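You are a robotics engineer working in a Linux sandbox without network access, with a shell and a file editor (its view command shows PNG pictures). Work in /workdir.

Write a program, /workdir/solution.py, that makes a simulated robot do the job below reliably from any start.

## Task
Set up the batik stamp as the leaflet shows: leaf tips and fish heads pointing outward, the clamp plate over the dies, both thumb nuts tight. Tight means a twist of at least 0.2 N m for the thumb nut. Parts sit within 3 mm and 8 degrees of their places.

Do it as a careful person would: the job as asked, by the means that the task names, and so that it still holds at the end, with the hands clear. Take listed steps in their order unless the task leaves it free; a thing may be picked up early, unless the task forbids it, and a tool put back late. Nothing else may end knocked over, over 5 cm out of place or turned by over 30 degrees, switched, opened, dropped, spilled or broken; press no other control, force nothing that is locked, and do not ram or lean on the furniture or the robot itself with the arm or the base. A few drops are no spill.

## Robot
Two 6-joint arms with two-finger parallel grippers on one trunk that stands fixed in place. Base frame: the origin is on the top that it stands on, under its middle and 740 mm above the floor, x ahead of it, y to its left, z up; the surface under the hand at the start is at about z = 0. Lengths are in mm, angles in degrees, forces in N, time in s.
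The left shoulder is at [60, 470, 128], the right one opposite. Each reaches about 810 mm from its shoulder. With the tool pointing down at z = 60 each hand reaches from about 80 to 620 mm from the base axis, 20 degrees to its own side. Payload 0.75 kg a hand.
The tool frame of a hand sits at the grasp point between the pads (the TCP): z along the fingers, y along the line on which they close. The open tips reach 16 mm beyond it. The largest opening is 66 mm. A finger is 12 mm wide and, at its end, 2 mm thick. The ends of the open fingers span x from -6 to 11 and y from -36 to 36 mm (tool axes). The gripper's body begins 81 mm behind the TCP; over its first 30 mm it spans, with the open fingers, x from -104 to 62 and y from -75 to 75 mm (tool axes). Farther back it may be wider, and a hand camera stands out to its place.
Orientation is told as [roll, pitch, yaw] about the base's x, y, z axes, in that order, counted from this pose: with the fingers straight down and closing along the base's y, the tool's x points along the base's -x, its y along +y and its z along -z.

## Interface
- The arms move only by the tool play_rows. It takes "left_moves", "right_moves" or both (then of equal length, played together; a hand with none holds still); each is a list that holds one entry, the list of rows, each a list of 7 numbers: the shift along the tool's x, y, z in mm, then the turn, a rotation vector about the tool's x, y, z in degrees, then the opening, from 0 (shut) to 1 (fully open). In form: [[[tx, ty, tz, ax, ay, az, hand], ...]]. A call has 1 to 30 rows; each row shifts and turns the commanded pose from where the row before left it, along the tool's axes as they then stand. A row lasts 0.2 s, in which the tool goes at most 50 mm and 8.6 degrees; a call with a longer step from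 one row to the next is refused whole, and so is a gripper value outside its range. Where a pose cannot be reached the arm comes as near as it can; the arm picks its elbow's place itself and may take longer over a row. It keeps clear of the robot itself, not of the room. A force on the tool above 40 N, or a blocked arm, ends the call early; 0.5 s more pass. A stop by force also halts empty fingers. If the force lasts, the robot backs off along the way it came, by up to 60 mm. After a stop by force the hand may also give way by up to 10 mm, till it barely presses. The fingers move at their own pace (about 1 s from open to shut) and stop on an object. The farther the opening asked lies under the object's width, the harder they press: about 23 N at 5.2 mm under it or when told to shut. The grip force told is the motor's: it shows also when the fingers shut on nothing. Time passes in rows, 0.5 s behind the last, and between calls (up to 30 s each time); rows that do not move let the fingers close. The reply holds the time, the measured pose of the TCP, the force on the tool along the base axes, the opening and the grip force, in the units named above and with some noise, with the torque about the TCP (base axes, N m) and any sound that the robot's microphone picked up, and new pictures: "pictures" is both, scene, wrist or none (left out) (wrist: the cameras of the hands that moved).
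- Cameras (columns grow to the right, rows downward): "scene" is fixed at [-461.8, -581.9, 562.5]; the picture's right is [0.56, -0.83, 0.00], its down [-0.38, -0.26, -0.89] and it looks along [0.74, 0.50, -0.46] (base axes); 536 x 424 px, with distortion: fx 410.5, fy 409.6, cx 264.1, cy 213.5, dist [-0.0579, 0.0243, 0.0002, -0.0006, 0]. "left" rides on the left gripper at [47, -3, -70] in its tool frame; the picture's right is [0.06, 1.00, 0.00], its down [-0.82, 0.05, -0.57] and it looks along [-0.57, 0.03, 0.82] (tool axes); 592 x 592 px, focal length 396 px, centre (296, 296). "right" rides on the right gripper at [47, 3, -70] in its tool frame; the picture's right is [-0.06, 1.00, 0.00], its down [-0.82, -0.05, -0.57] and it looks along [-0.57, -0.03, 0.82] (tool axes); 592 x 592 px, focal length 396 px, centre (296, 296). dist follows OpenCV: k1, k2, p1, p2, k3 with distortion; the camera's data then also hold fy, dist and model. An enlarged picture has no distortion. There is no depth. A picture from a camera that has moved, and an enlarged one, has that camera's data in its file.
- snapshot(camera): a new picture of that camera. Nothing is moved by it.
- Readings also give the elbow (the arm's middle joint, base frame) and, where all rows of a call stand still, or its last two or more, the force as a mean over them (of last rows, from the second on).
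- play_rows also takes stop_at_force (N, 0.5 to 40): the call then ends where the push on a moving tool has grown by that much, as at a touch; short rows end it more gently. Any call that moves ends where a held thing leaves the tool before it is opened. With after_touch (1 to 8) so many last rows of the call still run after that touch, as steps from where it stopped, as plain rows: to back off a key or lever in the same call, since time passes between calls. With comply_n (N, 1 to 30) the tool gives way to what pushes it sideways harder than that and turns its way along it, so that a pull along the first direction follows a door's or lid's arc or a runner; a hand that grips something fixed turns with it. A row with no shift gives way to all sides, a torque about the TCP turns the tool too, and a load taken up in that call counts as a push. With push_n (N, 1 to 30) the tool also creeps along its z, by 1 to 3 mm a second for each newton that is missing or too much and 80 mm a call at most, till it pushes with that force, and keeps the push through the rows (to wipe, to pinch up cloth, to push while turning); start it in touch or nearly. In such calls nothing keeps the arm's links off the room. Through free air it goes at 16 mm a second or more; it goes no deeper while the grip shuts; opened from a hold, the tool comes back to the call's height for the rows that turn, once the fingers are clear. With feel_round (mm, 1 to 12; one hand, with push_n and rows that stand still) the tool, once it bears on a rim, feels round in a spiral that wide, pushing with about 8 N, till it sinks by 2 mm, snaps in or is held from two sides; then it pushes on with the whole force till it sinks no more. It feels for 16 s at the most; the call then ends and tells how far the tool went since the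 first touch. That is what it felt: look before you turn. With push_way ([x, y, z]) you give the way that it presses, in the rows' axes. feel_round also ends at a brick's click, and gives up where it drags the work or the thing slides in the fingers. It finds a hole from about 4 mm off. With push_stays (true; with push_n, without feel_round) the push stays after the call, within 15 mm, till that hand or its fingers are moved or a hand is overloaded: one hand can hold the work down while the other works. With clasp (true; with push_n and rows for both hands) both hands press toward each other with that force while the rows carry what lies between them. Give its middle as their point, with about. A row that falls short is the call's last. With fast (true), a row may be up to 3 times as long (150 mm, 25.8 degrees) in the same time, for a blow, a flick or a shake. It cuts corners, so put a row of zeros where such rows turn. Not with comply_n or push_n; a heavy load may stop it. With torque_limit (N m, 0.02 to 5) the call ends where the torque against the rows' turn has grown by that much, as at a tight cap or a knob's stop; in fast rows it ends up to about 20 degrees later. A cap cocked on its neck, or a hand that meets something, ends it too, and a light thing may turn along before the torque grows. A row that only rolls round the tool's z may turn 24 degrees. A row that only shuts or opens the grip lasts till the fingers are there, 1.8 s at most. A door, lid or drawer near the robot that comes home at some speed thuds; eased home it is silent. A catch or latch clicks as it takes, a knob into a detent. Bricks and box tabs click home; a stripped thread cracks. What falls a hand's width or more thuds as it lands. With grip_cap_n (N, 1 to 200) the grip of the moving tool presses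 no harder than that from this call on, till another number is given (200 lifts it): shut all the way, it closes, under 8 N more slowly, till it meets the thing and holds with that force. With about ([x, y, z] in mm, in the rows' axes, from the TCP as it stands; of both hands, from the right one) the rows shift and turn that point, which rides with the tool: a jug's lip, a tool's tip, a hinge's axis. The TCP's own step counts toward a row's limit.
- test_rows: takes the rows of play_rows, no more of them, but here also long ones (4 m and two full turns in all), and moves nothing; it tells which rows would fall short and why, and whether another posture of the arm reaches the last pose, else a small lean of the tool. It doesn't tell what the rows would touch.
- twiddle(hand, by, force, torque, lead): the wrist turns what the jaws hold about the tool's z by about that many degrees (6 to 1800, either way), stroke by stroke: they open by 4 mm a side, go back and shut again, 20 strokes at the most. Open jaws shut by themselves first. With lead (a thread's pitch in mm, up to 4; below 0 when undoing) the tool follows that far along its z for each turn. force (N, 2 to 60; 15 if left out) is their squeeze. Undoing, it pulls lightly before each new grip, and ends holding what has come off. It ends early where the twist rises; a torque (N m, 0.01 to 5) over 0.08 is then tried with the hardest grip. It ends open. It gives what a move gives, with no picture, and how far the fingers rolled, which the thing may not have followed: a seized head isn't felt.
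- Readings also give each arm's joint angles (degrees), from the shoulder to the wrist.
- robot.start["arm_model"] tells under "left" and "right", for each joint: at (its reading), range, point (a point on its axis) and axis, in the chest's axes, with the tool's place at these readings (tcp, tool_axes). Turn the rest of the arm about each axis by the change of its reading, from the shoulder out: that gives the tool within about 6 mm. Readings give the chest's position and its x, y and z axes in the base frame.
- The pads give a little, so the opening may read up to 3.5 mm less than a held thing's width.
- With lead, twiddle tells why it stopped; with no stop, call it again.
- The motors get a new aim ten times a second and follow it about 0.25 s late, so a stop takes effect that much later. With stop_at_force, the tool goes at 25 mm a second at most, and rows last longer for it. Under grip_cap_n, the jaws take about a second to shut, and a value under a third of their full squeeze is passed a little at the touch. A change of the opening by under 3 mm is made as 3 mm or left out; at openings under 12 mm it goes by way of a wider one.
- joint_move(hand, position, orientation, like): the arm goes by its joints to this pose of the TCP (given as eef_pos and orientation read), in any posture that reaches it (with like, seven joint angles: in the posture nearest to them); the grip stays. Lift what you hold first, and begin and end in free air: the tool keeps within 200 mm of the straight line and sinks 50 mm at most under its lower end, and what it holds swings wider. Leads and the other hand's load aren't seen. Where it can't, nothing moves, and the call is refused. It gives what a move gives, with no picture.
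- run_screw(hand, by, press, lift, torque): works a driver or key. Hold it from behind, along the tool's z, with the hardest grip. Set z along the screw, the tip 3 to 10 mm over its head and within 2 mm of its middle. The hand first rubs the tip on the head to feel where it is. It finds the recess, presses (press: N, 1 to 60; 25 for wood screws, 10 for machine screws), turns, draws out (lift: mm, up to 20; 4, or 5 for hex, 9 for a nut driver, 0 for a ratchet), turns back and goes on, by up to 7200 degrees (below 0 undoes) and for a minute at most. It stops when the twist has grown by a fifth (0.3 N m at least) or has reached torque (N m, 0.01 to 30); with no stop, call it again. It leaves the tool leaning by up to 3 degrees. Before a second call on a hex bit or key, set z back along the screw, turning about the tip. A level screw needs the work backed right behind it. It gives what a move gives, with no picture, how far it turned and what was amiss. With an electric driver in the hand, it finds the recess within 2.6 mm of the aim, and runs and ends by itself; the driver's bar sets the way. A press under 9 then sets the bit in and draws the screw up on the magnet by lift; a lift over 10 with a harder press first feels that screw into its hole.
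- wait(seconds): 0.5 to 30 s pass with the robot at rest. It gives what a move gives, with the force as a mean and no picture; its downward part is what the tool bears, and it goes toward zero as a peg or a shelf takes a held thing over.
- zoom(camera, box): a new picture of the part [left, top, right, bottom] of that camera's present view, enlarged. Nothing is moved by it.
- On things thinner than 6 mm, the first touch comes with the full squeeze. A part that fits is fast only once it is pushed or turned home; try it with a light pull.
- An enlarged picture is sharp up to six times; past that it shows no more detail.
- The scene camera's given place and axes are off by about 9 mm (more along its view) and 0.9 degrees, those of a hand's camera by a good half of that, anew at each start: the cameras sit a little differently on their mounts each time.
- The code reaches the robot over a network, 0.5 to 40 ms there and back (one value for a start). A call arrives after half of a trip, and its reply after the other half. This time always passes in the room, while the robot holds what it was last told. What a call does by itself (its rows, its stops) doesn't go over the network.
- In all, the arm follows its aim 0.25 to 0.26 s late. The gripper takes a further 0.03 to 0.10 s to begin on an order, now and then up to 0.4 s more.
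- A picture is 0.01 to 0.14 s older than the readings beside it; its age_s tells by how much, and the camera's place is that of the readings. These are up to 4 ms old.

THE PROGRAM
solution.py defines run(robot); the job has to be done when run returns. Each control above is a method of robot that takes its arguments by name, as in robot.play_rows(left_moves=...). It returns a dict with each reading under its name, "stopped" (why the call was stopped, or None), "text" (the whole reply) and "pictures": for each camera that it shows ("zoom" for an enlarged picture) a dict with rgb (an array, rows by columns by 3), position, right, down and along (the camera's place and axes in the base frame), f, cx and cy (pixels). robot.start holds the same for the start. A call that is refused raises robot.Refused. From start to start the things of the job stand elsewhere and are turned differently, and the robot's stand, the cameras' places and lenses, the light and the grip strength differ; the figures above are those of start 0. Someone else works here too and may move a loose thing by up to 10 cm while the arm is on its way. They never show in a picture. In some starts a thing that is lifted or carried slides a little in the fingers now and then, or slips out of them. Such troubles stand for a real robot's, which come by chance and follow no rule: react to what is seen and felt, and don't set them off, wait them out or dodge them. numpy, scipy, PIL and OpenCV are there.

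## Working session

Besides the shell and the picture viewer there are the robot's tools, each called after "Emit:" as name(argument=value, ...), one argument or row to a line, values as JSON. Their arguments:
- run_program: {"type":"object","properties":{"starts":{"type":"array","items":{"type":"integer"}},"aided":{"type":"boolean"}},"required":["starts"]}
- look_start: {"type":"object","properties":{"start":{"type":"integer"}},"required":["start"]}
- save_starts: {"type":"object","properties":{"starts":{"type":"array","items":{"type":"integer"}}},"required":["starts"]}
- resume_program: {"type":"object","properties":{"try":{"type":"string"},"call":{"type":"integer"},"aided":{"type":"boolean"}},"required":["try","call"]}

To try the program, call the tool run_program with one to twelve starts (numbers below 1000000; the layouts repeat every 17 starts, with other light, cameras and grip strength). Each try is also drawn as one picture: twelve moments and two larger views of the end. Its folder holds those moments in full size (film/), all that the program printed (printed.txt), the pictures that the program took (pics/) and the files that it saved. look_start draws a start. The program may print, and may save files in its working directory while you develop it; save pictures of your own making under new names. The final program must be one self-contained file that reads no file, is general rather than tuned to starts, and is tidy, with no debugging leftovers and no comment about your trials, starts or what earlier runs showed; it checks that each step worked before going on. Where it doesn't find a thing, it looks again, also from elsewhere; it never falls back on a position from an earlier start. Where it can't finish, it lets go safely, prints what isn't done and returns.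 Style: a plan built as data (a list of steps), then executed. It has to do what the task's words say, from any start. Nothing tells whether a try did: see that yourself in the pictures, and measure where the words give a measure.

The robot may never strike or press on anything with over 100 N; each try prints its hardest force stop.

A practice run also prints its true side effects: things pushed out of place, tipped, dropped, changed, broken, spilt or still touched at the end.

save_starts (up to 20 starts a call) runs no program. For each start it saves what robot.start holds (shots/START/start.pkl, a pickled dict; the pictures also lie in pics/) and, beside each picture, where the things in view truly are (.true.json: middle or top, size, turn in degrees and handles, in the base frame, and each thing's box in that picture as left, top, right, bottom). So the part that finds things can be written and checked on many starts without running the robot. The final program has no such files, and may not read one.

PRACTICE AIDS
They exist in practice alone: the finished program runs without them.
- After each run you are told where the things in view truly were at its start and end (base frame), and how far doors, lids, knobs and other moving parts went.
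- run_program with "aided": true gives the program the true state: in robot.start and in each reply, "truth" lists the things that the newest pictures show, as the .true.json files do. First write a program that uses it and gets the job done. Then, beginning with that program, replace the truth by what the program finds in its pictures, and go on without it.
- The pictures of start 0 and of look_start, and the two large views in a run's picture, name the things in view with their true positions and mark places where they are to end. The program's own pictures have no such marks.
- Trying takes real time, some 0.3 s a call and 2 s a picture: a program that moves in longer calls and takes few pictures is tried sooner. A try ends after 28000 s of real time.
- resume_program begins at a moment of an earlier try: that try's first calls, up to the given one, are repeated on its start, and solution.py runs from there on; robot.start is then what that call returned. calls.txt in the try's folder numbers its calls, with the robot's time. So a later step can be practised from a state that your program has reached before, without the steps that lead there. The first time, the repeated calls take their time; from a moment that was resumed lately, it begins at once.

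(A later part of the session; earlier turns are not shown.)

View /tmp/a.png

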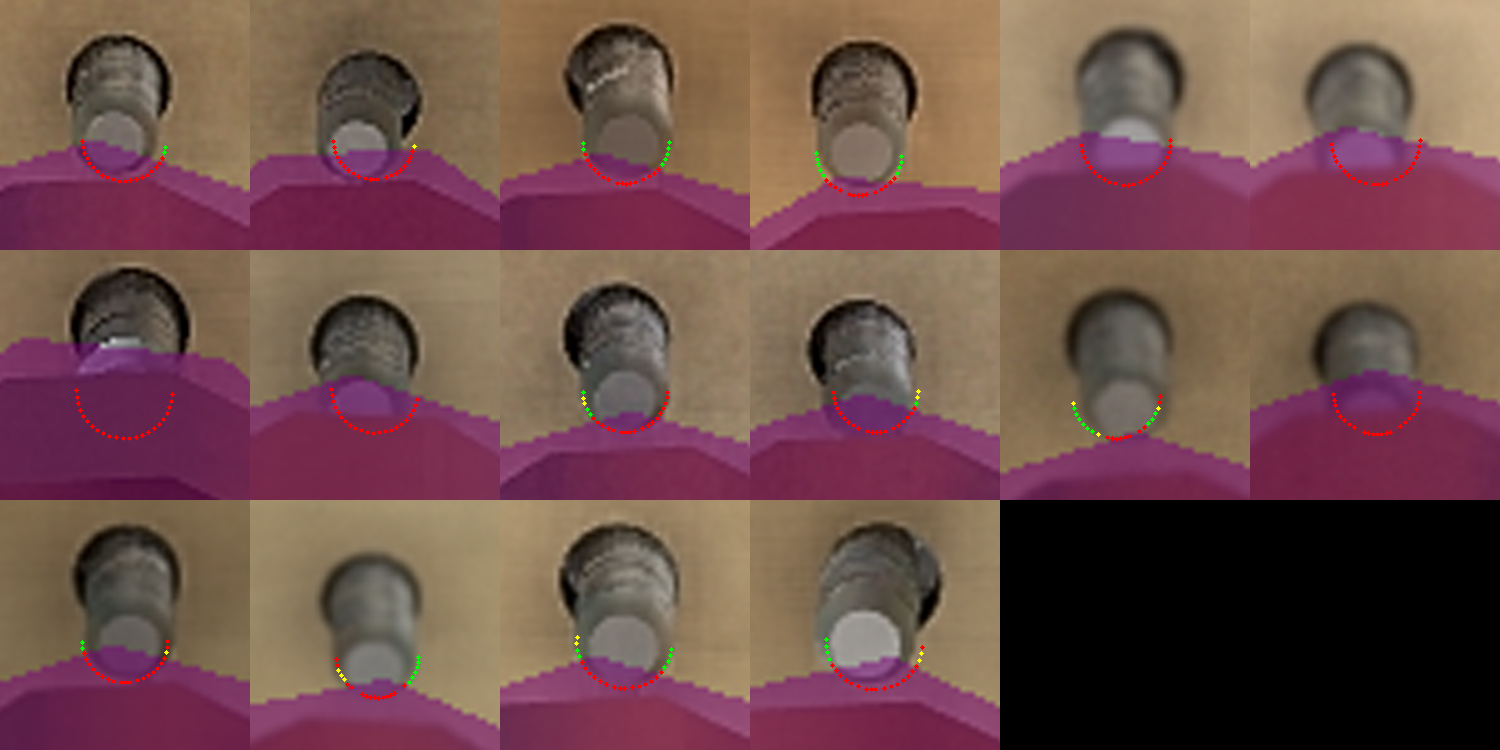

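```bash
cd /workdir && wc -l src/*.py && cat dev.sh build.sh && cat src/p0_head.py src/p1_arm.py
```

```text
   87 src/p0_head.py
  202 src/p1_arm.py
  286 src/p2_vision.py
  240 src/p3_find.py
  295 src/p4_bench.py
  453 src/p5_job.py
   35 src/t_ctrl.py
   21 src/t_exp.py
   17 src/t_head.py
   24 src/t_survey.py
   77 src/tail_dev.py
   27 src/tail_log.py
 1764 total
#!/bin/sh
# usage: [INJ="{'leaf':(1,.3)}"] dev.sh [RUN CALL]
cd /workdir; ./build.sh src/tail_dev.py
[ -n "$1" ] && sed -i "s/^RESUME = None/RESUME = ('$1', $2)/" solution.py
[ -n "$INJ" ] && sed -i "s/^INJECT = {}/INJECT = $INJ/" solution.py
exit 0
#!/bin/sh
cd /workdir
cat src/p[0-9]_*.py "$@" > solution.py
python -m py_compile solution.py && rm -rf __pycache__
"""Sets up the batik stamp: seven dies on their pegs, the clamp plate, two thumb nuts.

Lengths are in mm and angles in degrees. A pose is a 4 x 4 matrix in the base frame; the
pose of a part has its origin in the middle of its underside.
"""
from dataclasses import dataclass
from functools import cached_property
from itertools import islice, product

import cv2
import numpy as np
from numpy.linalg import inv, norm
from scipy.optimize import least_squares
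from scipy.spatial.transform import Rotation


class Trouble(Exception):
    """A step did not go as it should."""


# ---------------------------------------------------------------- geometry

def wrap(angle, period=360):
    return (angle + period / 2) % period - period / 2


def heading(angle):
    """Unit vectors in the plane."""
    return np.stack([np.cos(np.radians(angle)), np.sin(np.radians(angle))], -1)


def bearing(vector):
    return np.degrees(np.arctan2(vector[..., 1], vector[..., 0]))


def shift(x=0.0, y=0.0, z=0.0):
    offset = np.stack(np.broadcast_arrays(x, y, z), -1)
    pose = np.tile(np.eye(4), offset.shape[:-1] + (1, 1))
    pose[..., :3, 3] = offset
    return pose


def turn(axis, angle):
    i, j = {"x": (1, 2), "y": (2, 0), "z": (0, 1)}[axis]
    angle = np.radians(angle)
    pose = np.tile(np.eye(4), np.shape(angle) + (1, 1))
    pose[..., i, i] = pose[..., j, j] = np.cos(angle)
    pose[..., j, i] = np.sin(angle)
    pose[..., i, j] = -np.sin(angle)
    return pose


def upright(x, y, z=0.0, yaw=0.0):
    return shift(x, y, z) @ turn("z", yaw)


def to_pose(step):
    """The pose that a shift and a rotation vector stand for."""
    step = np.asarray(step, float)
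    pose = shift(step[..., 0], step[..., 1], step[..., 2])
    pose[..., :3, :3] = Rotation.from_rotvec(step[..., 3:], degrees=True).as_matrix()
    return pose


def to_step(pose):
    spin = Rotation.from_matrix(pose[..., :3, :3]).as_rotvec(degrees=True)
    return np.concatenate([pose[..., :3, 3], spin], -1)


def apply(pose, points):
    return np.asarray(points) @ np.swapaxes(pose[..., :3, :3], -1, -2) + pose[..., None, :3, 3]


def yaw_of(pose):
    return bearing(pose[..., :2, 0])


def lean_of(pose):
    return np.degrees(np.arccos(np.clip(pose[..., 2, 2], -1, 1)))


def grid(*axes):
    """Every combination of the values, as one flat array for each axis."""
    return [a.ravel() for a in np.meshgrid(*axes, indexing="ij")]


FINGERS_DOWN = turn("y", 180)


# ---------------------------------------------------------------- the arms

JOINT_LOW = np.array([-170, -85, 14, -165, 12, -170])
JOINT_HIGH = np.array([170, 78, 160, 165, 122, 170])
JOINT_FRICTION = np.array([0.25, 0.45, 0.45, 0.2, 0.2, 0.45])
FULL_OPENING, BLOCKING_FORCE = 66.0, 22.0
ROW_SHIFT, ROW_TURN = 35.0, 8.0
SHOULDER = np.eye(6)[1]
# A dying wiggle of the aims, which frees the joints from their friction.
WIGGLE = np.outer(np.r_[np.linspace(2.6, 0.3, 10) * np.tile([1, -1], 5), 0],
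                  JOINT_FRICTION * [1, -1, 1, 1, 1, 1])

# Expected size of an arm's errors: joint zeros, camera mount, seat on the table.
ERROR_SIZE = np.array([1.5, 0.7, 0.7, 2.5, 2.5, 2.5] + [4.0] * 3 + [0.4] * 3 + [2.0] * 3 + [0.25] * 3)


def sag(q):
    """How far the soft joints rest from their aim under the arm's weight."""
    slopes = np.sin(np.radians(np.cumsum(q[..., [1, 2, 4]], -1)))
    return slopes @ np.array([[0, 0.83, 0, 0, 0, 0], [0, 0.57, 0.8, 0, 0, 0], [0, 0.13, 0.2, 0, 0, 0]])


class Arm:
    """One arm. Postures q are joint angles as read; pose(q) is where the tool truly is."""

    def __init__(self, robot, side):
        self.robot, self.side = robot, side
        start = robot.start
        model = start["arm_model"][side]
        chest = shift(*start["chest position"])
        chest[:3, :3] = np.transpose(start["chest axes"])
        points = apply(chest, [model["point"][i] for i in (1, 3, 5)] + [model["tcp"]])
        self.shoulder = points[0]
        self.links = norm(np.diff(points, axis=0), axis=1)
        self.errors = np.zeros(len(ERROR_SIZE))
        self.take_reading(start)
        self.lens = inv(self.chain(self.q)[-1]) @ camera_pose(start["pictures"][side])
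        self.aim = self.q - sag(self.q)
        self.jaws = FULL_OPENING
        self.load = np.zeros((0, 4))

    def chain(self, q):
        """Frames of elbow, wrist and tool."""
        upper, fore, hand = self.links
        waist = shift(*self.shoulder) @ turn("z", q[..., 0])
        elbow = waist @ turn("y", q[..., 1]) @ shift(z=upper)
        wrist = elbow @ turn("y", q[..., 2]) @ shift(z=fore)
        tool = wrist @ turn("z", q[..., 3]) @ turn("y", q[..., 4]) @ turn("z", q[..., 5])
        return elbow, wrist, tool @ shift(z=hand)

    def unchain(self, tool):
        upper, fore, hand = self.links
        to_wrist = tool[..., :3, 3] - hand * tool[..., :3, 2] - self.shoulder
        cosine = (norm(to_wrist, axis=-1) ** 2 - upper ** 2 - fore ** 2) / (2 * upper * fore)
        bend = np.arccos(np.clip(cosine, -1, 1))
        lift = (np.arctan2(norm(to_wrist[..., :2], axis=-1), to_wrist[..., 2])
                - np.arctan2(fore * np.sin(bend), upper + fore * np.cos(bend)))
        waist, lift, bend = bearing(to_wrist), np.degrees(lift), np.degrees(bend)
        rest = turn("y", -lift - bend) @ turn("z", -waist) @ tool
        roll = np.degrees(np.arctan2(rest[..., 2, 1], -rest[..., 2, 0]))
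        return np.stack([waist, lift, bend, bearing(rest[..., :2, 2]), lean_of(rest), roll], -1)

    def seat(self):
        return shift(*self.shoulder) @ to_pose(self.errors[12:]) @ shift(*-self.shoulder)

    def pose(self, q=None):
        q = self.q if q is None else q
        return self.seat() @ self.chain(q + self.errors[:6])[-1]

    def mount(self):
        return self.lens @ to_pose(self.errors[6:12])

    def solve(self, pose):
        return self.unchain(inv(self.seat()) @ pose) - self.errors[:6]

    def take_reading(self, reply):
        self.reply = reply
        roll, pitch, yaw = reply[self.side + "_orientation"]
        self.q = self.unchain(upright(*reply[self.side + "_eef_pos"], yaw)
                              @ turn("y", pitch) @ turn("x", roll) @ FINGERS_DOWN)
        self.opening = reply[self.side + "_opening"]
        self.force = np.array(reply[self.side + "_ft_force"])
        self.twist = reply[self.side + "_ft_torque"][2]

    def send(self, steps, **options):
        rows = [[*map(float, step), float(self.jaws / FULL_OPENING)] for step in steps]
        try:
            reply = self.robot.play_rows(**{self.side + "_moves": [rows]}, **options)
        except self.robot.Refused as refusal:
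            raise Trouble(f"a move of the {self.side} arm was refused: {refusal}") from refusal
        self.take_reading(reply)
        return reply

    def play(self, aims, **options):
        """Sends the joints' aim through these postures, one to a row; tells whether it got through."""
        for first in range(0, len(aims), 30):
            part = np.vstack([self.aim, aims[first:first + 30]])
            poses = self.chain(part)[-1]
            reply = self.send(to_step(inv(poses[:-1]) @ poses[1:]), **options)
            self.aim = part[-1]
            if reply["stopped"] or "out of reach" in reply["text"]:
                self.aim = self.q - sag(self.q)
                if reply["stopped"]:
                    raise Trouble(f"the {self.side} arm was stopped: {reply['stopped']}")
                note("SHORT", reply["text"][reply["text"].index("out of reach"):][:160])
                return False
        return True

    def follow(self, path, pace=1.0):
        """Runs along a finely divided path of postures, leading each joint by its friction."""
        path = np.asarray(path)
        way = np.clip(path[-1] - path[-min(6, len(path))], -1, 1)
        lead = np.linspace(self.aim - path[0] + sag(path[0]), way * JOINT_FRICTION, len(path))
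        aims = path - sag(path) + lead
        poses = self.chain(aims)[-1]
        steps = to_step(inv(poses[:-1]) @ poses[1:])
        effort = np.maximum(norm(steps[:, :3], axis=1) / (ROW_SHIFT * pace),
                            norm(steps[:, 3:], axis=1) / ROW_TURN)
        along = np.r_[0, np.cumsum(effort + 1e-6)]
        sizes = np.r_[0.5, np.ones(int(along[-1])), 0.6, 0.2]
        marks = np.cumsum(sizes) / sizes.sum() * along[-1]
        if not self.play(np.stack([np.interp(marks, along, joint) for joint in aims.T], -1)):
            raise Trouble(f"the {self.side} arm cannot reach that far")
        self.aim = self.aim + 0.3 * np.clip(self.q - path[-1], -1.5, 1.5)

    def glide(self, pose, pace=0.4):
        """Moves the tool in a straight line."""
        here = self.pose()
        path = self.solve(here @ to_pose(np.linspace(0, to_step(inv(here) @ pose), 12)))
        self.follow(np.clip(path, JOINT_LOW - 3, JOINT_HIGH + 3), pace)

    def settle(self, goal, near, point=(0, 0, 0), rounds=8):
        """Brings a point of the tool within near of where the posture goal has it."""
        for number in range(rounds):
            self.play(goal - sag(goal) + WIGGLE)
            if norm(self.force) > BLOCKING_FORCE:
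                raise Trouble(f"something is in the way of the {self.side} hand")
            level = np.r_[self.q[0], goal[1], self.q[2:]]
            here, there, wanted = apply(self.pose(np.array([self.q, level, goal])), [point])[:, 0]
            off = there - wanted
            if norm(off[:2]) < near * (1 + 0.1 * number) and abs(here[2] - wanted[2]) < 5:
                break
            trust = max(0.4, 0.8 * 0.75 ** number) * np.array([1, 1, 1, 0.7, 0.4, 1])
            self.aim = self.aim + trust * np.clip(self.q - goal, -2, 2)
        return norm(off[:2])

    def lever(self, q):
        """How far the tool sinks for a degree of the shoulder."""
        return np.radians(norm((self.pose(q)[:3, 3] - self.shoulder)[:2]))

    def hover(self, pose, height, near, point=(0, 0, 0)):
        """Comes to rest where the shoulder alone, sinking by height, leads to the pose."""
        goal = self.solve(pose)
        goal[1] -= height / self.lever(goal)
        if norm(to_step(inv(self.pose()) @ self.pose(goal)) / [10, 10, 10, 4, 4, 4]) > 1:
            self.glide(shift(z=4) @ self.pose(goal))
        return self.settle(goal, near, point)

    def sink(self, height, press, point=(0, 0, 0)):
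        """Lowers a point of the tool to a height, and gives how far it stays above it.

        Only the shoulder moves, so the point keeps its line. Its aim goes at most press deeper."""
        def left():
            return apply(self.pose(), [point])[0, 2] - height

        lever, lead = self.lever(self.q), 0.7 * JOINT_FRICTION[1]
        allowed = (left() + press) / lever + JOINT_FRICTION[1]
        for _ in range(5):
            step = min(left() / lever + lead, allowed)
            if left() < 0.6 or step < 0.02:
                break
            self.play(np.linspace(self.aim, self.aim + step * SHOULDER, 2 + int(step * lever / 3))[1:])
            allowed, lead = allowed - step, 0
        return left()

    def keep_height(self, height, near):
        for _ in range(6):
            above = self.pose()[2, 3] - height
            if abs(above) < near:
                break
            self.play([self.aim + 0.6 * above / self.lever(self.q) * SHOULDER])

    def jiggle(self):
        """Wiggles the tool about while the shoulder keeps pressing."""
        self.play(self.aim + WIGGLE * (1 - SHOULDER))

    def roll(self, angle, row=22, **options):
        """Turns the wrist alone to this angle; tells whether it got there unstopped."""
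        count = 1 + int(abs(angle - self.aim[5]) / row)
        stopped = self.send([[0] * 5 + [(angle - self.aim[5]) / count]] * count, **options)["stopped"]
        self.aim = self.q - sag(self.q) if stopped else np.r_[self.aim[:5], angle]
        return not stopped

    def set_jaws(self, opening, **options):
        self.jaws = opening
        self.play([self.aim], **options)

    def look(self):
        self.play([self.aim], pictures="wrist")
        return View(self)
```

```bash
cd /workdir && cat src/p2_vision.py
```

```text
# ---------------------------------------------------------------- shapes of the parts

DISC_TOP, PEG_TOP, PLATE_SEAT, STUD_TOP = 66.0, 77.0, 70.0, 85.0
DIE_HEIGHT, PLATE_THICKNESS, NUT_HEIGHT, REST_HEIGHT = 27.0, 5.0, 14.0, 12.0
PEG_ANGLES = {"flower": [0], "leaf": [0, 120, 240], "fish": [60, 180, 300]}
PEGS = {kind: [turn("z", angle) @ shift(52.0 * (kind != "flower"), 0, DISC_TOP) for angle in angles]
        for kind, angles in PEG_ANGLES.items()}
STUDS = [shift(0, y, PLATE_SEAT + PLATE_THICKNESS) for y in (-100, 100)]

# Weights on the logarithms of red, green and blue; each is high on the inner side of an edge.
# Shiny metal may be lighter or darker: any change of colour counts there.
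BRIGHT, WARM, ORANGE, YELLOW, SHINY = np.array([[1 / 3] * 3, [1, 0, -1], [1, -1, 0], [0, 1, -1], [0] * 3])
BODY_TINTS = {"flower": [1, -0.5, -0.5], "leaf": [-0.5, 1, -0.5], "fish": [-0.5, -0.5, 1],
              "star": [0.5, 0.5, -1]}


# Logarithms of red and of blue over green, less those of the table.
HUES = {"table": (0, 0), "grey": (0.22, 0.03), "stain": (0.5, 0.03), "plate": (0.36, -0.2),
        "block": (0.67, -0.37), "flower": (1.1, 0), "leaf": (-0.45, -0.5), "fish": (-0.2, 0.5),
        "yellow": (0.43, -0.9)}


class Rim:
    """A closed outline, swept upward through a profile of (inset, height) pairs."""

    def __init__(self, corners, profile, tint, spacing=2.0, side=0):
        corners = np.asarray(corners, float)
        runs = np.roll(corners, -1, 0) - corners
        along = np.r_[0, np.cumsum(norm(runs, axis=1))]
        count = int(along[-1] / spacing)
        marks = (np.arange(count) + 0.5) * along[-1] / count
        index = np.searchsorted(along, marks) - 1
        ways = runs[index] / norm(runs[index], axis=1, keepdims=True)
        self.corners = corners
        self.points = corners[index] + ways * (marks - along[index])[:, None]
        self.normals = ways[:, ::-1] * [1, -1]
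        self.profile, self.tint, self.side = np.array(profile, float), np.array(tint), side

    def seen_from(self, eye):
        """Points of the silhouette, with outward normals and tints; side 1 is the near side."""
        ahead = ((eye[:2] - self.points) * self.normals).sum(1)
        insets, heights = self.profile.T
        level = np.argmin((ahead[:, None] + insets) / np.maximum(eye[2] - heights, 1), 1)
        points = np.c_[self.points - self.normals * insets[level, None], heights[level]]
        rows = np.c_[points, self.normals, np.zeros(len(points)), np.tile(self.tint, (len(points), 1))]
        return rows[ahead * self.side >= 0]


def oval(a, b=None, middle=(0, 0), count=72):
    return heading(np.arange(count) * 360 / count) * [a, b or a] + middle


def rectangle(x, y):
    return np.array([[x, y], [-x, y], [-x, -y], [x, -y]], float)


def moved(pose, corners):
    return corners @ pose[:2, :2].T + pose[:2, 3]


def disc_with_ears():
    half = np.vstack([79 * heading(np.linspace(-78.3, 78.3, 48)),
                      [10, 110] + 6 * heading(np.linspace(0, 90, 6)),
                      [-10, 110] + 6 * heading(np.linspace(90, 180, 6))])
    return np.vstack([half, -half])


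def mirrored(line):
    return np.vstack([line, (np.array(line) * [1, -1])[::-1]])


def closed(corners):
    return np.vstack([corners, corners[:1]])


# Middle lines of the copper strips; tips and heads point along x.
MOTIFS = {
    "flower": [closed(moved(turn("z", a), oval(5.3, 4, (9, 0), 24))) for a in range(0, 360, 90)]
    + [closed(oval(0.65, middle=12 * heading(a), count=8)) for a in range(45, 360, 90)]
    + [closed(oval(1.45, count=12))],
    "leaf": [mirrored([[14.5, 0], [8.8, 4.1], [4.2, 7.2], [1.5, 8.2], [-1, 8.5], [-3, 8.1],
                       [-5, 7], [-6.5, 5.5], [-8.5, 0]]), np.array([[-14.5, 0], [8, 0]]),
             mirrored([[-1, 5], [-6, 0]]), mirrored([[2.6, 3.6], [-1.2, 0]])],
    "fish": [closed(oval(10.1, 6.7, (4, 0), 24)), mirrored([[-6, 0], [-13, 6.5], [-11, 0]]),
             mirrored([[6, 5.8], [4, 0]]), mirrored([[0, 5], [-2, 0]])],
}


def motif_picture(kind):
    """The copper of a die, at 20 pixels to the mm about the pixel (400, 400)."""
    picture = np.zeros((801, 801), np.uint8)
    cv2.polylines(picture, [np.int32(np.round(line * 20 + 400)) for line in MOTIFS[kind]], False, 1, 30)
    return picture


def die_shape(kind):
    body = Rim(oval(20), [(0, 0), (0, 4.1), (3, 21.5), (4.5, 24.1)], BODY_TINTS[kind], 1.745)
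    return [body, Rim(oval(15.5), [(0, 24.1)], BRIGHT - 0.5 * body.tint, 1.352, side=1)]


def motif_shape(kind):
    outlines = cv2.findContours(motif_picture(kind), cv2.RETR_EXTERNAL, cv2.CHAIN_APPROX_NONE)[0]
    return [Rim((outline[::-18, 0] - 400) / 20, [(0, 24.1), (0, DIE_HEIGHT)], WARM, 1.2)
            for outline in outlines]


def block_shape():
    rims = [Rim(disc_with_ears(), [(0, 48), (0, DISC_TOP)], ORANGE, 3.0),
            Rim(disc_with_ears(), [(0, DISC_TOP)], BRIGHT, 3.0, side=1),
            Rim(rectangle(83, 120), [(0, 0), (0, 48)], WARM, 8.0)]
    for peg in sum(PEGS.values(), []):
        corners = moved(peg, rectangle(6, 6))
        rims.append(Rim(corners, [(0, DISC_TOP), (0, 74.8), (1.5, PEG_TOP)], YELLOW, 3.0))
    for stud in STUDS:
        rims.append(Rim(moved(stud, oval(8)), [(0, DISC_TOP), (0, PLATE_SEAT)], -ORANGE, 2.8))
    return rims


def plate_shape(side):
    """side -1 takes only the near halves of the holes, which still show with dies in them."""
    top = [(0, PLATE_THICKNESS)]
    rims = [Rim(disc_with_ears(), [(0, 0), *top], WARM, 3.0, side)]
    rims += [Rim(moved(peg, oval(18))[::-1], top, BRIGHT, 3.0, side) for peg in sum(PEGS.values(), [])]
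    rims += [Rim(moved(stud, oval(3.5))[::-1], top, BRIGHT, 1.2, side) for stud in STUDS]
    return rims + [Rim(disc_with_ears(), top, BRIGHT, 3.0, side=1)]


def nut_shape():
    outline = oval(13, count=12)
    return [Rim(outline, [(5, 0), (0, 3), (0, NUT_HEIGHT)], YELLOW, 1.68),
            Rim(outline, [(0, NUT_HEIGHT)], SHINY, 1.68, side=1),
            Rim(oval(3.3)[::-1], [(0, NUT_HEIGHT)], SHINY, 0.86)]


SHAPES = {"block": block_shape(), "plate": plate_shape(0), "nut": nut_shape(),
          **{kind: die_shape(kind) for kind in BODY_TINTS}}
SEATED_PLATE = plate_shape(-1)
STUD_SHAPE = [Rim(oval(3), [(0, 0), (0, 9), (0.7, 10)], -WARM, 0.6)]
BOSS_SHAPE = [Rim(oval(8), [(0, NUT_HEIGHT)], SHINY, 0.8, side=1)]
MOTIF_SHAPES = {kind: motif_shape(kind) for kind in MOTIFS}

# Cross sections at both ends of a finger: z, least and greatest x, thickness.
FINGER = np.array([(16, -2.5, 7.5, 2), (-55, -15, 26, 24)])


# ---------------------------------------------------------------- seeing

def camera_pose(picture):
    pose = shift(*picture["position"])
    axes = np.transpose([picture["right"], picture["down"], picture["along"]])
    pose[:3, :3] = Rotation.from_matrix(axes).as_matrix()
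    return pose


def sample(image, pixels):
    """The image at an array of (column, row) pairs with two leading axes."""
    return cv2.remap(image, np.float32(pixels), None, cv2.INTER_LINEAR, borderMode=cv2.BORDER_CONSTANT)


@dataclass
class Match:
    """A shape laid over a picture: its pose, how well that is known, how much of it was found."""
    pose: np.ndarray
    information: np.ndarray
    found: int
    share: float


class View:
    """The newest picture from a hand's camera."""

    def __init__(self, arm):
        picture = arm.reply["pictures"][arm.side]
        self.arm, self.opening = arm, arm.opening
        self.q = arm.unchain(camera_pose(picture) @ inv(arm.lens))
        self.rgb, self.focal = picture["rgb"], picture["f"]
        self.middle = np.array([picture["cx"], picture["cy"]]) - 0.5
        self.clear = np.zeros(self.rgb.shape[:2], np.uint8)
        self.clear[4:-4, 4:-4] = 255
        for sign in (1, -1):
            corners = [(x, sign * (self.opening / 2 + out), z) for z, *span, thickness in FINGER
                       for x in span for out in (0, thickness)]
            self.hide(apply(arm.pose(), corners), 8)

    def camera(self):
        return self.arm.pose(self.q) @ self.arm.mount()

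    def project(self, points):
        """Pixels of points that are given in the camera's frame."""
        return points[..., :2] / np.maximum(points[..., 2:], 1) * self.focal + self.middle

    def pixels(self, points):
        return self.project(apply(inv(self.camera()), points))

    def scale(self, point):
        """Pixels to the mm at a point."""
        return self.focal / max(apply(inv(self.camera()), [point])[0, 2], 20)

    def on_plane(self, pixel, height):
        camera = self.camera()
        ray = camera[:3, :3] @ np.r_[(pixel - self.middle) / self.focal, 1]
        return camera[:3, 3] + ray * (height - camera[2, 3]) / min(ray[2], -1e-3)

    def hide(self, points, margin=2):
        """Leaves out of account the part of the picture that these points span."""
        hull = cv2.convexHull(np.int32(self.pixels(points)))
        cv2.fillConvexPoly(self.clear, hull, 0)
        cv2.polylines(self.clear, [hull], True, 0, 2 * margin)

    def shows(self, pixels):
        return sample(self.clear, pixels) == 255

    def logs(self):
        return np.log(cv2.GaussianBlur(np.float32(self.rgb), (0, 0), 0.8) + 6)

    def hues(self):
        logs = self.logs()
        return logs[..., ::2] - logs[..., 1:2]

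    @cached_property
    def colours(self):
        """For each pixel, the number of the nearest entry of HUES."""
        hues = self.hues() - self.arm.table_hue
        return np.uint8(np.argmin([((hues - np.float32(hue)) ** 2).sum(-1) for hue in HUES.values()], 0))

    def mask(self, colour):
        return (self.colours == list(HUES).index(colour)) & (self.clear > 0)

    def votes(self, colour, points):
        """1 where the points show this colour, -1 where they show another, 0 where hidden."""
        ballot = np.float32(self.clear > 0) * (2 * np.float32(self.mask(colour)) - 1)
        return sample(ballot, self.pixels(points))

    def edges(self, pixels, normals, tints, reach):
        """How far along each normal the tint falls off, and whether it does so at all."""
        offsets = np.arange(-reach - 3, reach + 4)
        lines = pixels[:, None] + normals[:, None] * offsets[:, None]
        rgb, across = np.float32(self.rgb), normals[:, None, ::-1] * [1, -1]
        colours = sum(sample(rgb, lines + k * across) for k in (-1, 0, 1)) / 3
        windows = np.lib.stride_tricks.sliding_window_view(np.log(colours + 6), 7, 1)
        change, clear = windows @ np.array([1, 1, 1, 0, -1, -1, -1]) / 3, self.shows(lines)
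        falls = np.where(tints.any(1)[:, None], np.einsum("nmc,nc->nm", change, tints),
                         0.6 * norm(change, axis=2)) * (clear[:, :-6] & clear[:, 6:])
        best = np.argmax(falls * (1 - 0.5 * (offsets[3:-3] / (reach + 1)) ** 2), 1)
        each = np.arange(len(best))
        window = colours[each[:, None], best[:, None] + np.arange(7)]
        outside = window[:, -2:].mean(1)
        contrast = window[:, :2].mean(1) - outside
        covered = np.einsum("nmc,nc->n", window[:, 1:-1] - outside[:, None], contrast)
        covered = covered / ((contrast ** 2).sum(1) + 1e-6) - 2.5
        return best - reach + covered, (falls[each, best] > 0.12) & (np.abs(covered) < 2)

    def fit(self, shape, guess, doubt, reaches):
        """Moves the shape from the guess onto the picture's edges.

        doubt is how far the guess may be off, in mm and degrees along the shape's axes; reaches
        are the widths of the search in pixels, round by round."""
        to_camera, prior = inv(self.camera()), np.diag(1 / np.square(doubt))
        pose, information = guess, np.zeros((6, 6))
        for reach in reaches:
            place = to_camera @ pose
            rows = np.vstack([rim.seen_from(inv(place)[:3, 3]) for rim in shape if reach < 8 or rim.tint.any()])
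            rows = rows[self.shows(self.project(apply(place, rows[:, :3]))[None])[0]]
            if len(rows) < 12:
                return Match(pose, information, 0, 0.0)
            points, tangents = rows[:, :3], np.cross(rows[:, 3:6], [0, 0, 1])
            pixels = self.project(apply(place, points))
            normals = (self.project(apply(place, points + 0.1 * tangents)) - pixels)[:, ::-1] * [1, -1]
            normals /= norm(normals, axis=1, keepdims=True) + 1e-9
            offsets, found = self.edges(pixels, normals, rows[:, 6:], reach)
            targets = (pixels * normals).sum(1) + offsets
            for scale in np.maximum(0.6, np.array([0.6, 0.3, 0.15]) * reach):
                place = to_camera @ pose
                seen = apply(place, points)
                misses = targets - (self.project(seen) * normals).sum(1)
                slopes = np.c_[normals, -(normals * seen[:, :2]).sum(1) / seen[:, 2]]
                slopes = slopes * self.focal / seen[:, 2:] @ place[:3, :3]
                slopes = np.c_[slopes, np.radians(np.cross(points, slopes))]
                weights = found / (1 + (misses / scale) ** 2) / scale ** 2
                information = slopes.T @ (slopes * weights[:, None])
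                pull = slopes.T @ (weights * misses) - prior @ to_step(inv(guess) @ pose)
                pose = pose @ to_pose(np.linalg.solve(information + prior, pull))
        good = found & (np.abs(misses) < 1.2)
        return Match(pose, information, int(good.sum()), good.mean())
```

```bash
cd /workdir && cat src/p3_find.py
```

```text
# ---------------------------------------------------------------- finding things

MAP_STEP, MAP_CORNER = 5.0, np.array([-300.0, -800.0])
SIZES = {"nut": (13, NUT_HEIGHT), "plate": (79, PLATE_THICKNESS),
         **{kind: (20, DIE_HEIGHT) for kind in BODY_TINTS}}
SYMMETRY = {"nut": 30, "plate": 180, "flower": 90, "leaf": 360, "fish": 360, "star": 72}


@dataclass(eq=False)
class Part:
    kind: str
    pose: np.ndarray

    def corners(self):
        """Points that span the part, in its own frame."""
        outline = SHAPES[self.kind][0].points[::5]
        return np.vstack([np.c_[outline, np.full(len(outline), z)] for z in (0, SIZES[self.kind][1])])

    def middle(self):
        return apply(self.pose, [(0, 0, SIZES[self.kind][1] / 2)])[0]

    def gap(self, pose):
        return norm(self.pose[:2, 3] - pose[:2, 3])


def aligned(kind, pose, model):
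    """Of the poses in which the part looks the same, the one nearest to the model."""
    spin = yaw_of(inv(model) @ pose)
    return pose @ turn("z", wrap(spin, SYMMETRY[kind]) - spin)


def map_points(height):
    """The points of a level grid over the table, as rows of equal y."""
    x, y = np.meshgrid(np.arange(240), np.arange(320))
    return np.dstack([MAP_CORNER[0] + MAP_STEP * x, MAP_CORNER[1] + MAP_STEP * y, height + 0 * x])


def table_hue(views):
    """The hue that most of the ground near the robot has in these views."""
    x, y = grid(np.arange(100, 450, 10), np.arange(-450, 450, 10))
    hues = []
    for view in views:
        pixels = view.pixels(np.c_[x, y, 0 * x][None])
        hues.append(sample(view.hues(), pixels)[view.shows(pixels)])
    hues = np.vstack(hues)
    cells, counts = np.unique(np.round(hues / 0.04), axis=0, return_counts=True)
    return np.median(hues[norm(hues - 0.04 * cells[np.argmax(counts)], axis=1) < 0.07], 0)


def find_outline(view, kind, base):
    """Looks all over the view for the block or the plate, with its underside at the height base."""
    rims = SHAPES[kind][:8 if kind == "plate" else 1]
    votes = view.votes(kind, map_points(base + rims[0].profile[-1, 1]))
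    half, best, guess = 28, -np.inf, None
    for yaw in range(-90, 90, 6):
        outlines = [np.int32(16 * (moved(turn("z", yaw), rim.corners) / MAP_STEP + half)) for rim in rims]
        stencil = np.zeros((2 * half + 1,) * 2, np.float32)
        cv2.polylines(stencil, outlines[:1], True, -1, 7, shift=4)
        cv2.fillPoly(stencil, outlines[:1], 1, shift=4)
        cv2.fillPoly(stencil, outlines[1:], 0, shift=4)
        _, score, _, corner = cv2.minMaxLoc(cv2.matchTemplate(votes, stencil, cv2.TM_CCORR))
        if score > best:
            best, guess = score, upright(*(MAP_CORNER + MAP_STEP * (np.array(corner) + half)), base, yaw)
    match = view.fit(SHAPES[kind], guess, [15] * 3 + [4] * 3, [25, 12, 6, 3, 2])
    return match if match.found > 120 and match.share > 0.55 else None


def blobs(view, colour):
    """Middle and radius, in pixels, of each patch of a colour."""
    mask = cv2.morphologyEx(np.uint8(view.mask(colour)), cv2.MORPH_CLOSE, np.ones((3, 3)))
    outlines = cv2.findContours(mask, cv2.RETR_EXTERNAL, cv2.CHAIN_APPROX_SIMPLE)[0]
    return [cv2.minEnclosingCircle(outline) for outline in outlines if cv2.contourArea(outline) > 40]


def turn_to_motif(view, kind, pose):
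    """The die's pose, turned so that its copper strips lie over those in the picture."""
    x, y = grid(*[np.arange(-14.5, 15, 0.5)] * 2)
    x, y = x[np.hypot(x, y) < 14.8], y[np.hypot(x, y) < 14.8]
    stencil = np.float32(motif_picture(kind)[np.int32(400 + 20 * y), np.int32(400 + 20 * x)])
    copper = (view.logs() @ np.float32([ORANGE, YELLOW]).T).min(-1)
    poses = pose @ turn("z", np.arange(-SYMMETRY[kind] / 2, SYMMETRY[kind] / 2, 2))
    seen = sample(copper, view.pixels(apply(poses, np.c_[x, y, 0 * x + DIE_HEIGHT - 0.5])))
    return poses[np.argmax(seen @ (stencil - stencil.mean()) / (seen.std(1) + 1e-6))]


def fit_round(view, kind, guess, doubt):
    """The pose of a die or a nut that lies near the guess, or None.

    doubt is how far the guess may be off: sideways, in height and in lean."""
    aside, up, lean = doubt
    shape, scale = SHAPES[kind], view.scale(guess[:3, 3])
    reaches = np.int32(np.ceil(np.r_[np.array([1, 0.55, 0.28]) * max(aside, up) * scale, 2, 2]))
    match = view.fit(shape, guess, [aside, aside, up / 4, lean / 4, lean / 4, 0.01], reaches)
    doubt = [aside, aside, up, lean, lean, 5]
    if kind == "nut":
        match = max((view.fit(shape, match.pose @ turn("z", yaw), doubt, reaches[2:])
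                     for yaw in (-10, 0, 10)), key=lambda match: np.trace(match.information))
    elif kind in MOTIFS and match.found > 20:
        pose = turn_to_motif(view, kind, match.pose)
        match = view.fit(shape + MOTIF_SHAPES[kind], pose, doubt, reaches[1:])
    return aligned(kind, match.pose, guess) if match.found > 42 and match.share > 0.45 else None


def fit_plate(view, guess):
    """The pose of the plate if it lies near the guess, or None."""
    shape = SEATED_PLATE if abs(guess[2, 3] - PLATE_SEAT - 5) < 17 else SHAPES["plate"]
    match = view.fit(shape, guess, [4] * 6, [25, 12, 6, 3, 2])
    note("plate fit", match.found, match.share)
    return match.pose if match.found > 45 and match.share > 0.42 else None


def fit_part(view, kind, guess):
    return fit_plate(view, guess) if kind == "plate" else fit_round(view, kind, guess, (4, 4, 4))


def sits(view, kind, place, higher=0.0):
    """Whether a near view shows the part in its place, or at most so much higher."""
    guess = shift(z=higher / 2) @ place
    pose = fit_part(view, kind, guess) if view.scale(place[:3, 3]) > 1.6 else None
    if pose is None:
        return False
    off = to_step(inv(guess) @ pose)
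    turned = norm(off[3:5] if kind == "nut" else off[3:])
    note("sits", kind, off)
    return norm(off[:2]) < 2.5 and abs(off[2]) < 2.2 + higher / 2 and turned < (1.5 if kind == "plate" else 4)


def colour_of(kind):
    return kind if kind in HUES else "yellow"


def find_round(view):
    """The dies and nuts that stand on the table."""
    parts = []
    for kind in [*BODY_TINTS, "nut"]:
        radius, height = SIZES[kind]
        for pixel, size in blobs(view, colour_of(kind)):
            point = view.on_plane(np.array(pixel), height / 3)
            if view.scale(point) < 0.8 or not 0.7 < size / view.scale(point) / radius < 1.45:
                continue
            pose = fit_round(view, kind, upright(*point[:2]), (7, 0.3, 0.3))
            if pose is None or any(part.gap(pose) < 20 for part in parts):
                continue
            around = view.votes("table", apply(pose, np.c_[oval(radius + 14), np.zeros(72)])[None])
            if (around > 0).sum() > 0.4 * (around != 0).sum():
                parts.append(Part(kind, pose))
    return parts


def fit_stud(view, place):
    """The place of a nut, moved onto the stud where the view shows that."""
    match = view.fit(STUD_SHAPE, place, [2, 2] + [0.01] * 4, [10, 6, 3, 2])
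    note("stud", match.found, match.share, (match.pose - place)[:2, 3])
    return match.pose if match.share > 0.5 else place


def shows_boss(view, pose):
    """Whether the nut at this pose is upside down, with the boss of its underside on top."""
    match = view.fit(BOSS_SHAPE, pose, [0.7, 0.7] + [0.01] * 4, [5, 3])
    note("boss", match.found, match.share)
    return match.share > 0.45


def skin(kind):
    """Patches of a die's or nut's surface about its middle: places, normals times areas, and
    whether each has the body's colour."""
    profile = np.array([(0, 0), (8, 0), (8, 3), (13, 3), (13, 14), (0, 14)] if kind == "nut" else
                       [(0, 0), (20, 0), (20, 4), (17, 4), (17, 23), (0, 24)], float)
    runs = np.diff(profile, axis=0)
    counts = np.int32(np.ceil(norm(runs, axis=1) / 4))
    rings = [(start + run * (ring + 0.5) / count, run / count)
             for start, run, count in zip(profile, runs, counts) for ring in range(count)]
    radius, z, outward, upward = np.repeat(np.reshape(rings, (-1, 4)), 30, 0).T
    way = heading(12.0 * np.arange(len(radius)))
    places = np.c_[way * radius[:, None], z - SIZES[kind][1] / 2]
    areas = np.c_[way * upward[:, None], -outward] * radius[:, None] * np.radians(12)
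    return places, areas, z < 23


def find_fallen(views, kind, allowed):
    """A die or nut that lies any way up, at a point that is allowed; or None.

    It is the pose in which the part's skin covers most pixels of its colour in all the views."""
    colour, (places, areas, coloured) = colour_of(kind), skin(kind)

    def cover(poses):
        gained, shown = np.zeros((2, len(views), len(poses)))
        for number, view in enumerate(views):
            sight = apply(inv(poses), [view.camera()[:3, 3]])[:, 0]
            facing = np.maximum(sight / norm(sight, axis=1, keepdims=True) ** 3 @ areas.T, 0) * view.focal ** 2
            votes = view.votes(colour, apply(poses, places))
            gained[number] = (facing * np.where(coloured, votes, np.minimum(-votes, 0))).sum(1)
            shown[number] = (facing * np.abs(votes) * coloured).sum(1)
        return gained, shown

    seeds = np.array([view.on_plane(np.array(pixel), height) for view in views
                      for pixel, _ in blobs(view, colour) for height in range(10, 115, 7)]).reshape(-1, 3)
    seeds = seeds[allowed(seeds)] if len(seeds) else seeds
    if not len(seeds):
        return None
    chance = np.random.default_rng(0)
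    seeds = seeds[np.argsort(-cover(shift(*seeds.T) @ FINGERS_DOWN)[0].sum(0))[:6]]
    poses = shift(*np.repeat(seeds, 100, 0).T) @ to_pose(chance.normal(0, [5] * 3 + [120] * 3, (100 * len(seeds), 6)))
    for spread in np.geomspace(1, 0.08, 12):
        best = poses[np.argsort(-cover(poses)[0].sum(0))[:int(50 * spread)]]
        steps = chance.normal(0, spread * np.array([4, 4, 4, 20, 20, 0]), (400, 6))
        poses = np.vstack([best, best[np.arange(400) % len(best)] @ to_pose(steps)])
    gained, shown = (each[:, 0] for each in cover(poses[:1]))
    note("fallen", kind, poses[0, :3, 3], lean_of(poses[0]), gained, shown)
    if (gained > SIZES[kind][0] ** 2).sum() < 2 or gained.sum() < 0.35 * shown.sum():
        return None
    lying = upright(*poses[0, :3, 3], bearing(poses[0, :2, 2])) @ turn("y", lean_of(poses[0]))
    return Part(kind, lying @ shift(z=-SIZES[kind][1] / 2))


def calibrate(arms, sightings, block):
    """Fits the arms' errors, and gives the block's pose, so that all sightings of it agree.

    A sighting is a view, the block's pose in that camera, and how well that is known."""
    noise = np.diag([0.1] * 3 + [0.04] * 3) ** 2
    groups = []
    for arm in arms:
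        views, poses, information = zip(*[each for each in sightings if each[0].arm is arm])
        weights = np.linalg.cholesky(inv(4 * inv(np.array(information) + 1e-6 * np.eye(6)) + noise))
        groups.append((arm, np.array([view.q for view in views]), inv(np.array(poses)), weights))

    def misses(values):
        rows = [values[3:]]
        for (arm, postures, seen, weights), errors in zip(groups, np.split(values[3:], len(arms))):
            arm.errors = errors * ERROR_SIZE
            expected = inv(arm.pose(postures) @ arm.mount()) @ upright(*values[:2], 0, values[2])
            rows.append((to_step(seen @ expected)[:, None] @ weights).ravel())
        return np.concatenate(rows)

    first = np.r_[block[:2, 3], yaw_of(block), np.zeros(len(arms) * len(ERROR_SIZE))]
    values = least_squares(misses, least_squares(misses, first).x, loss="soft_l1", f_scale=2).x
    misses(values)
    return upright(*values[:2], 0, values[2])
```

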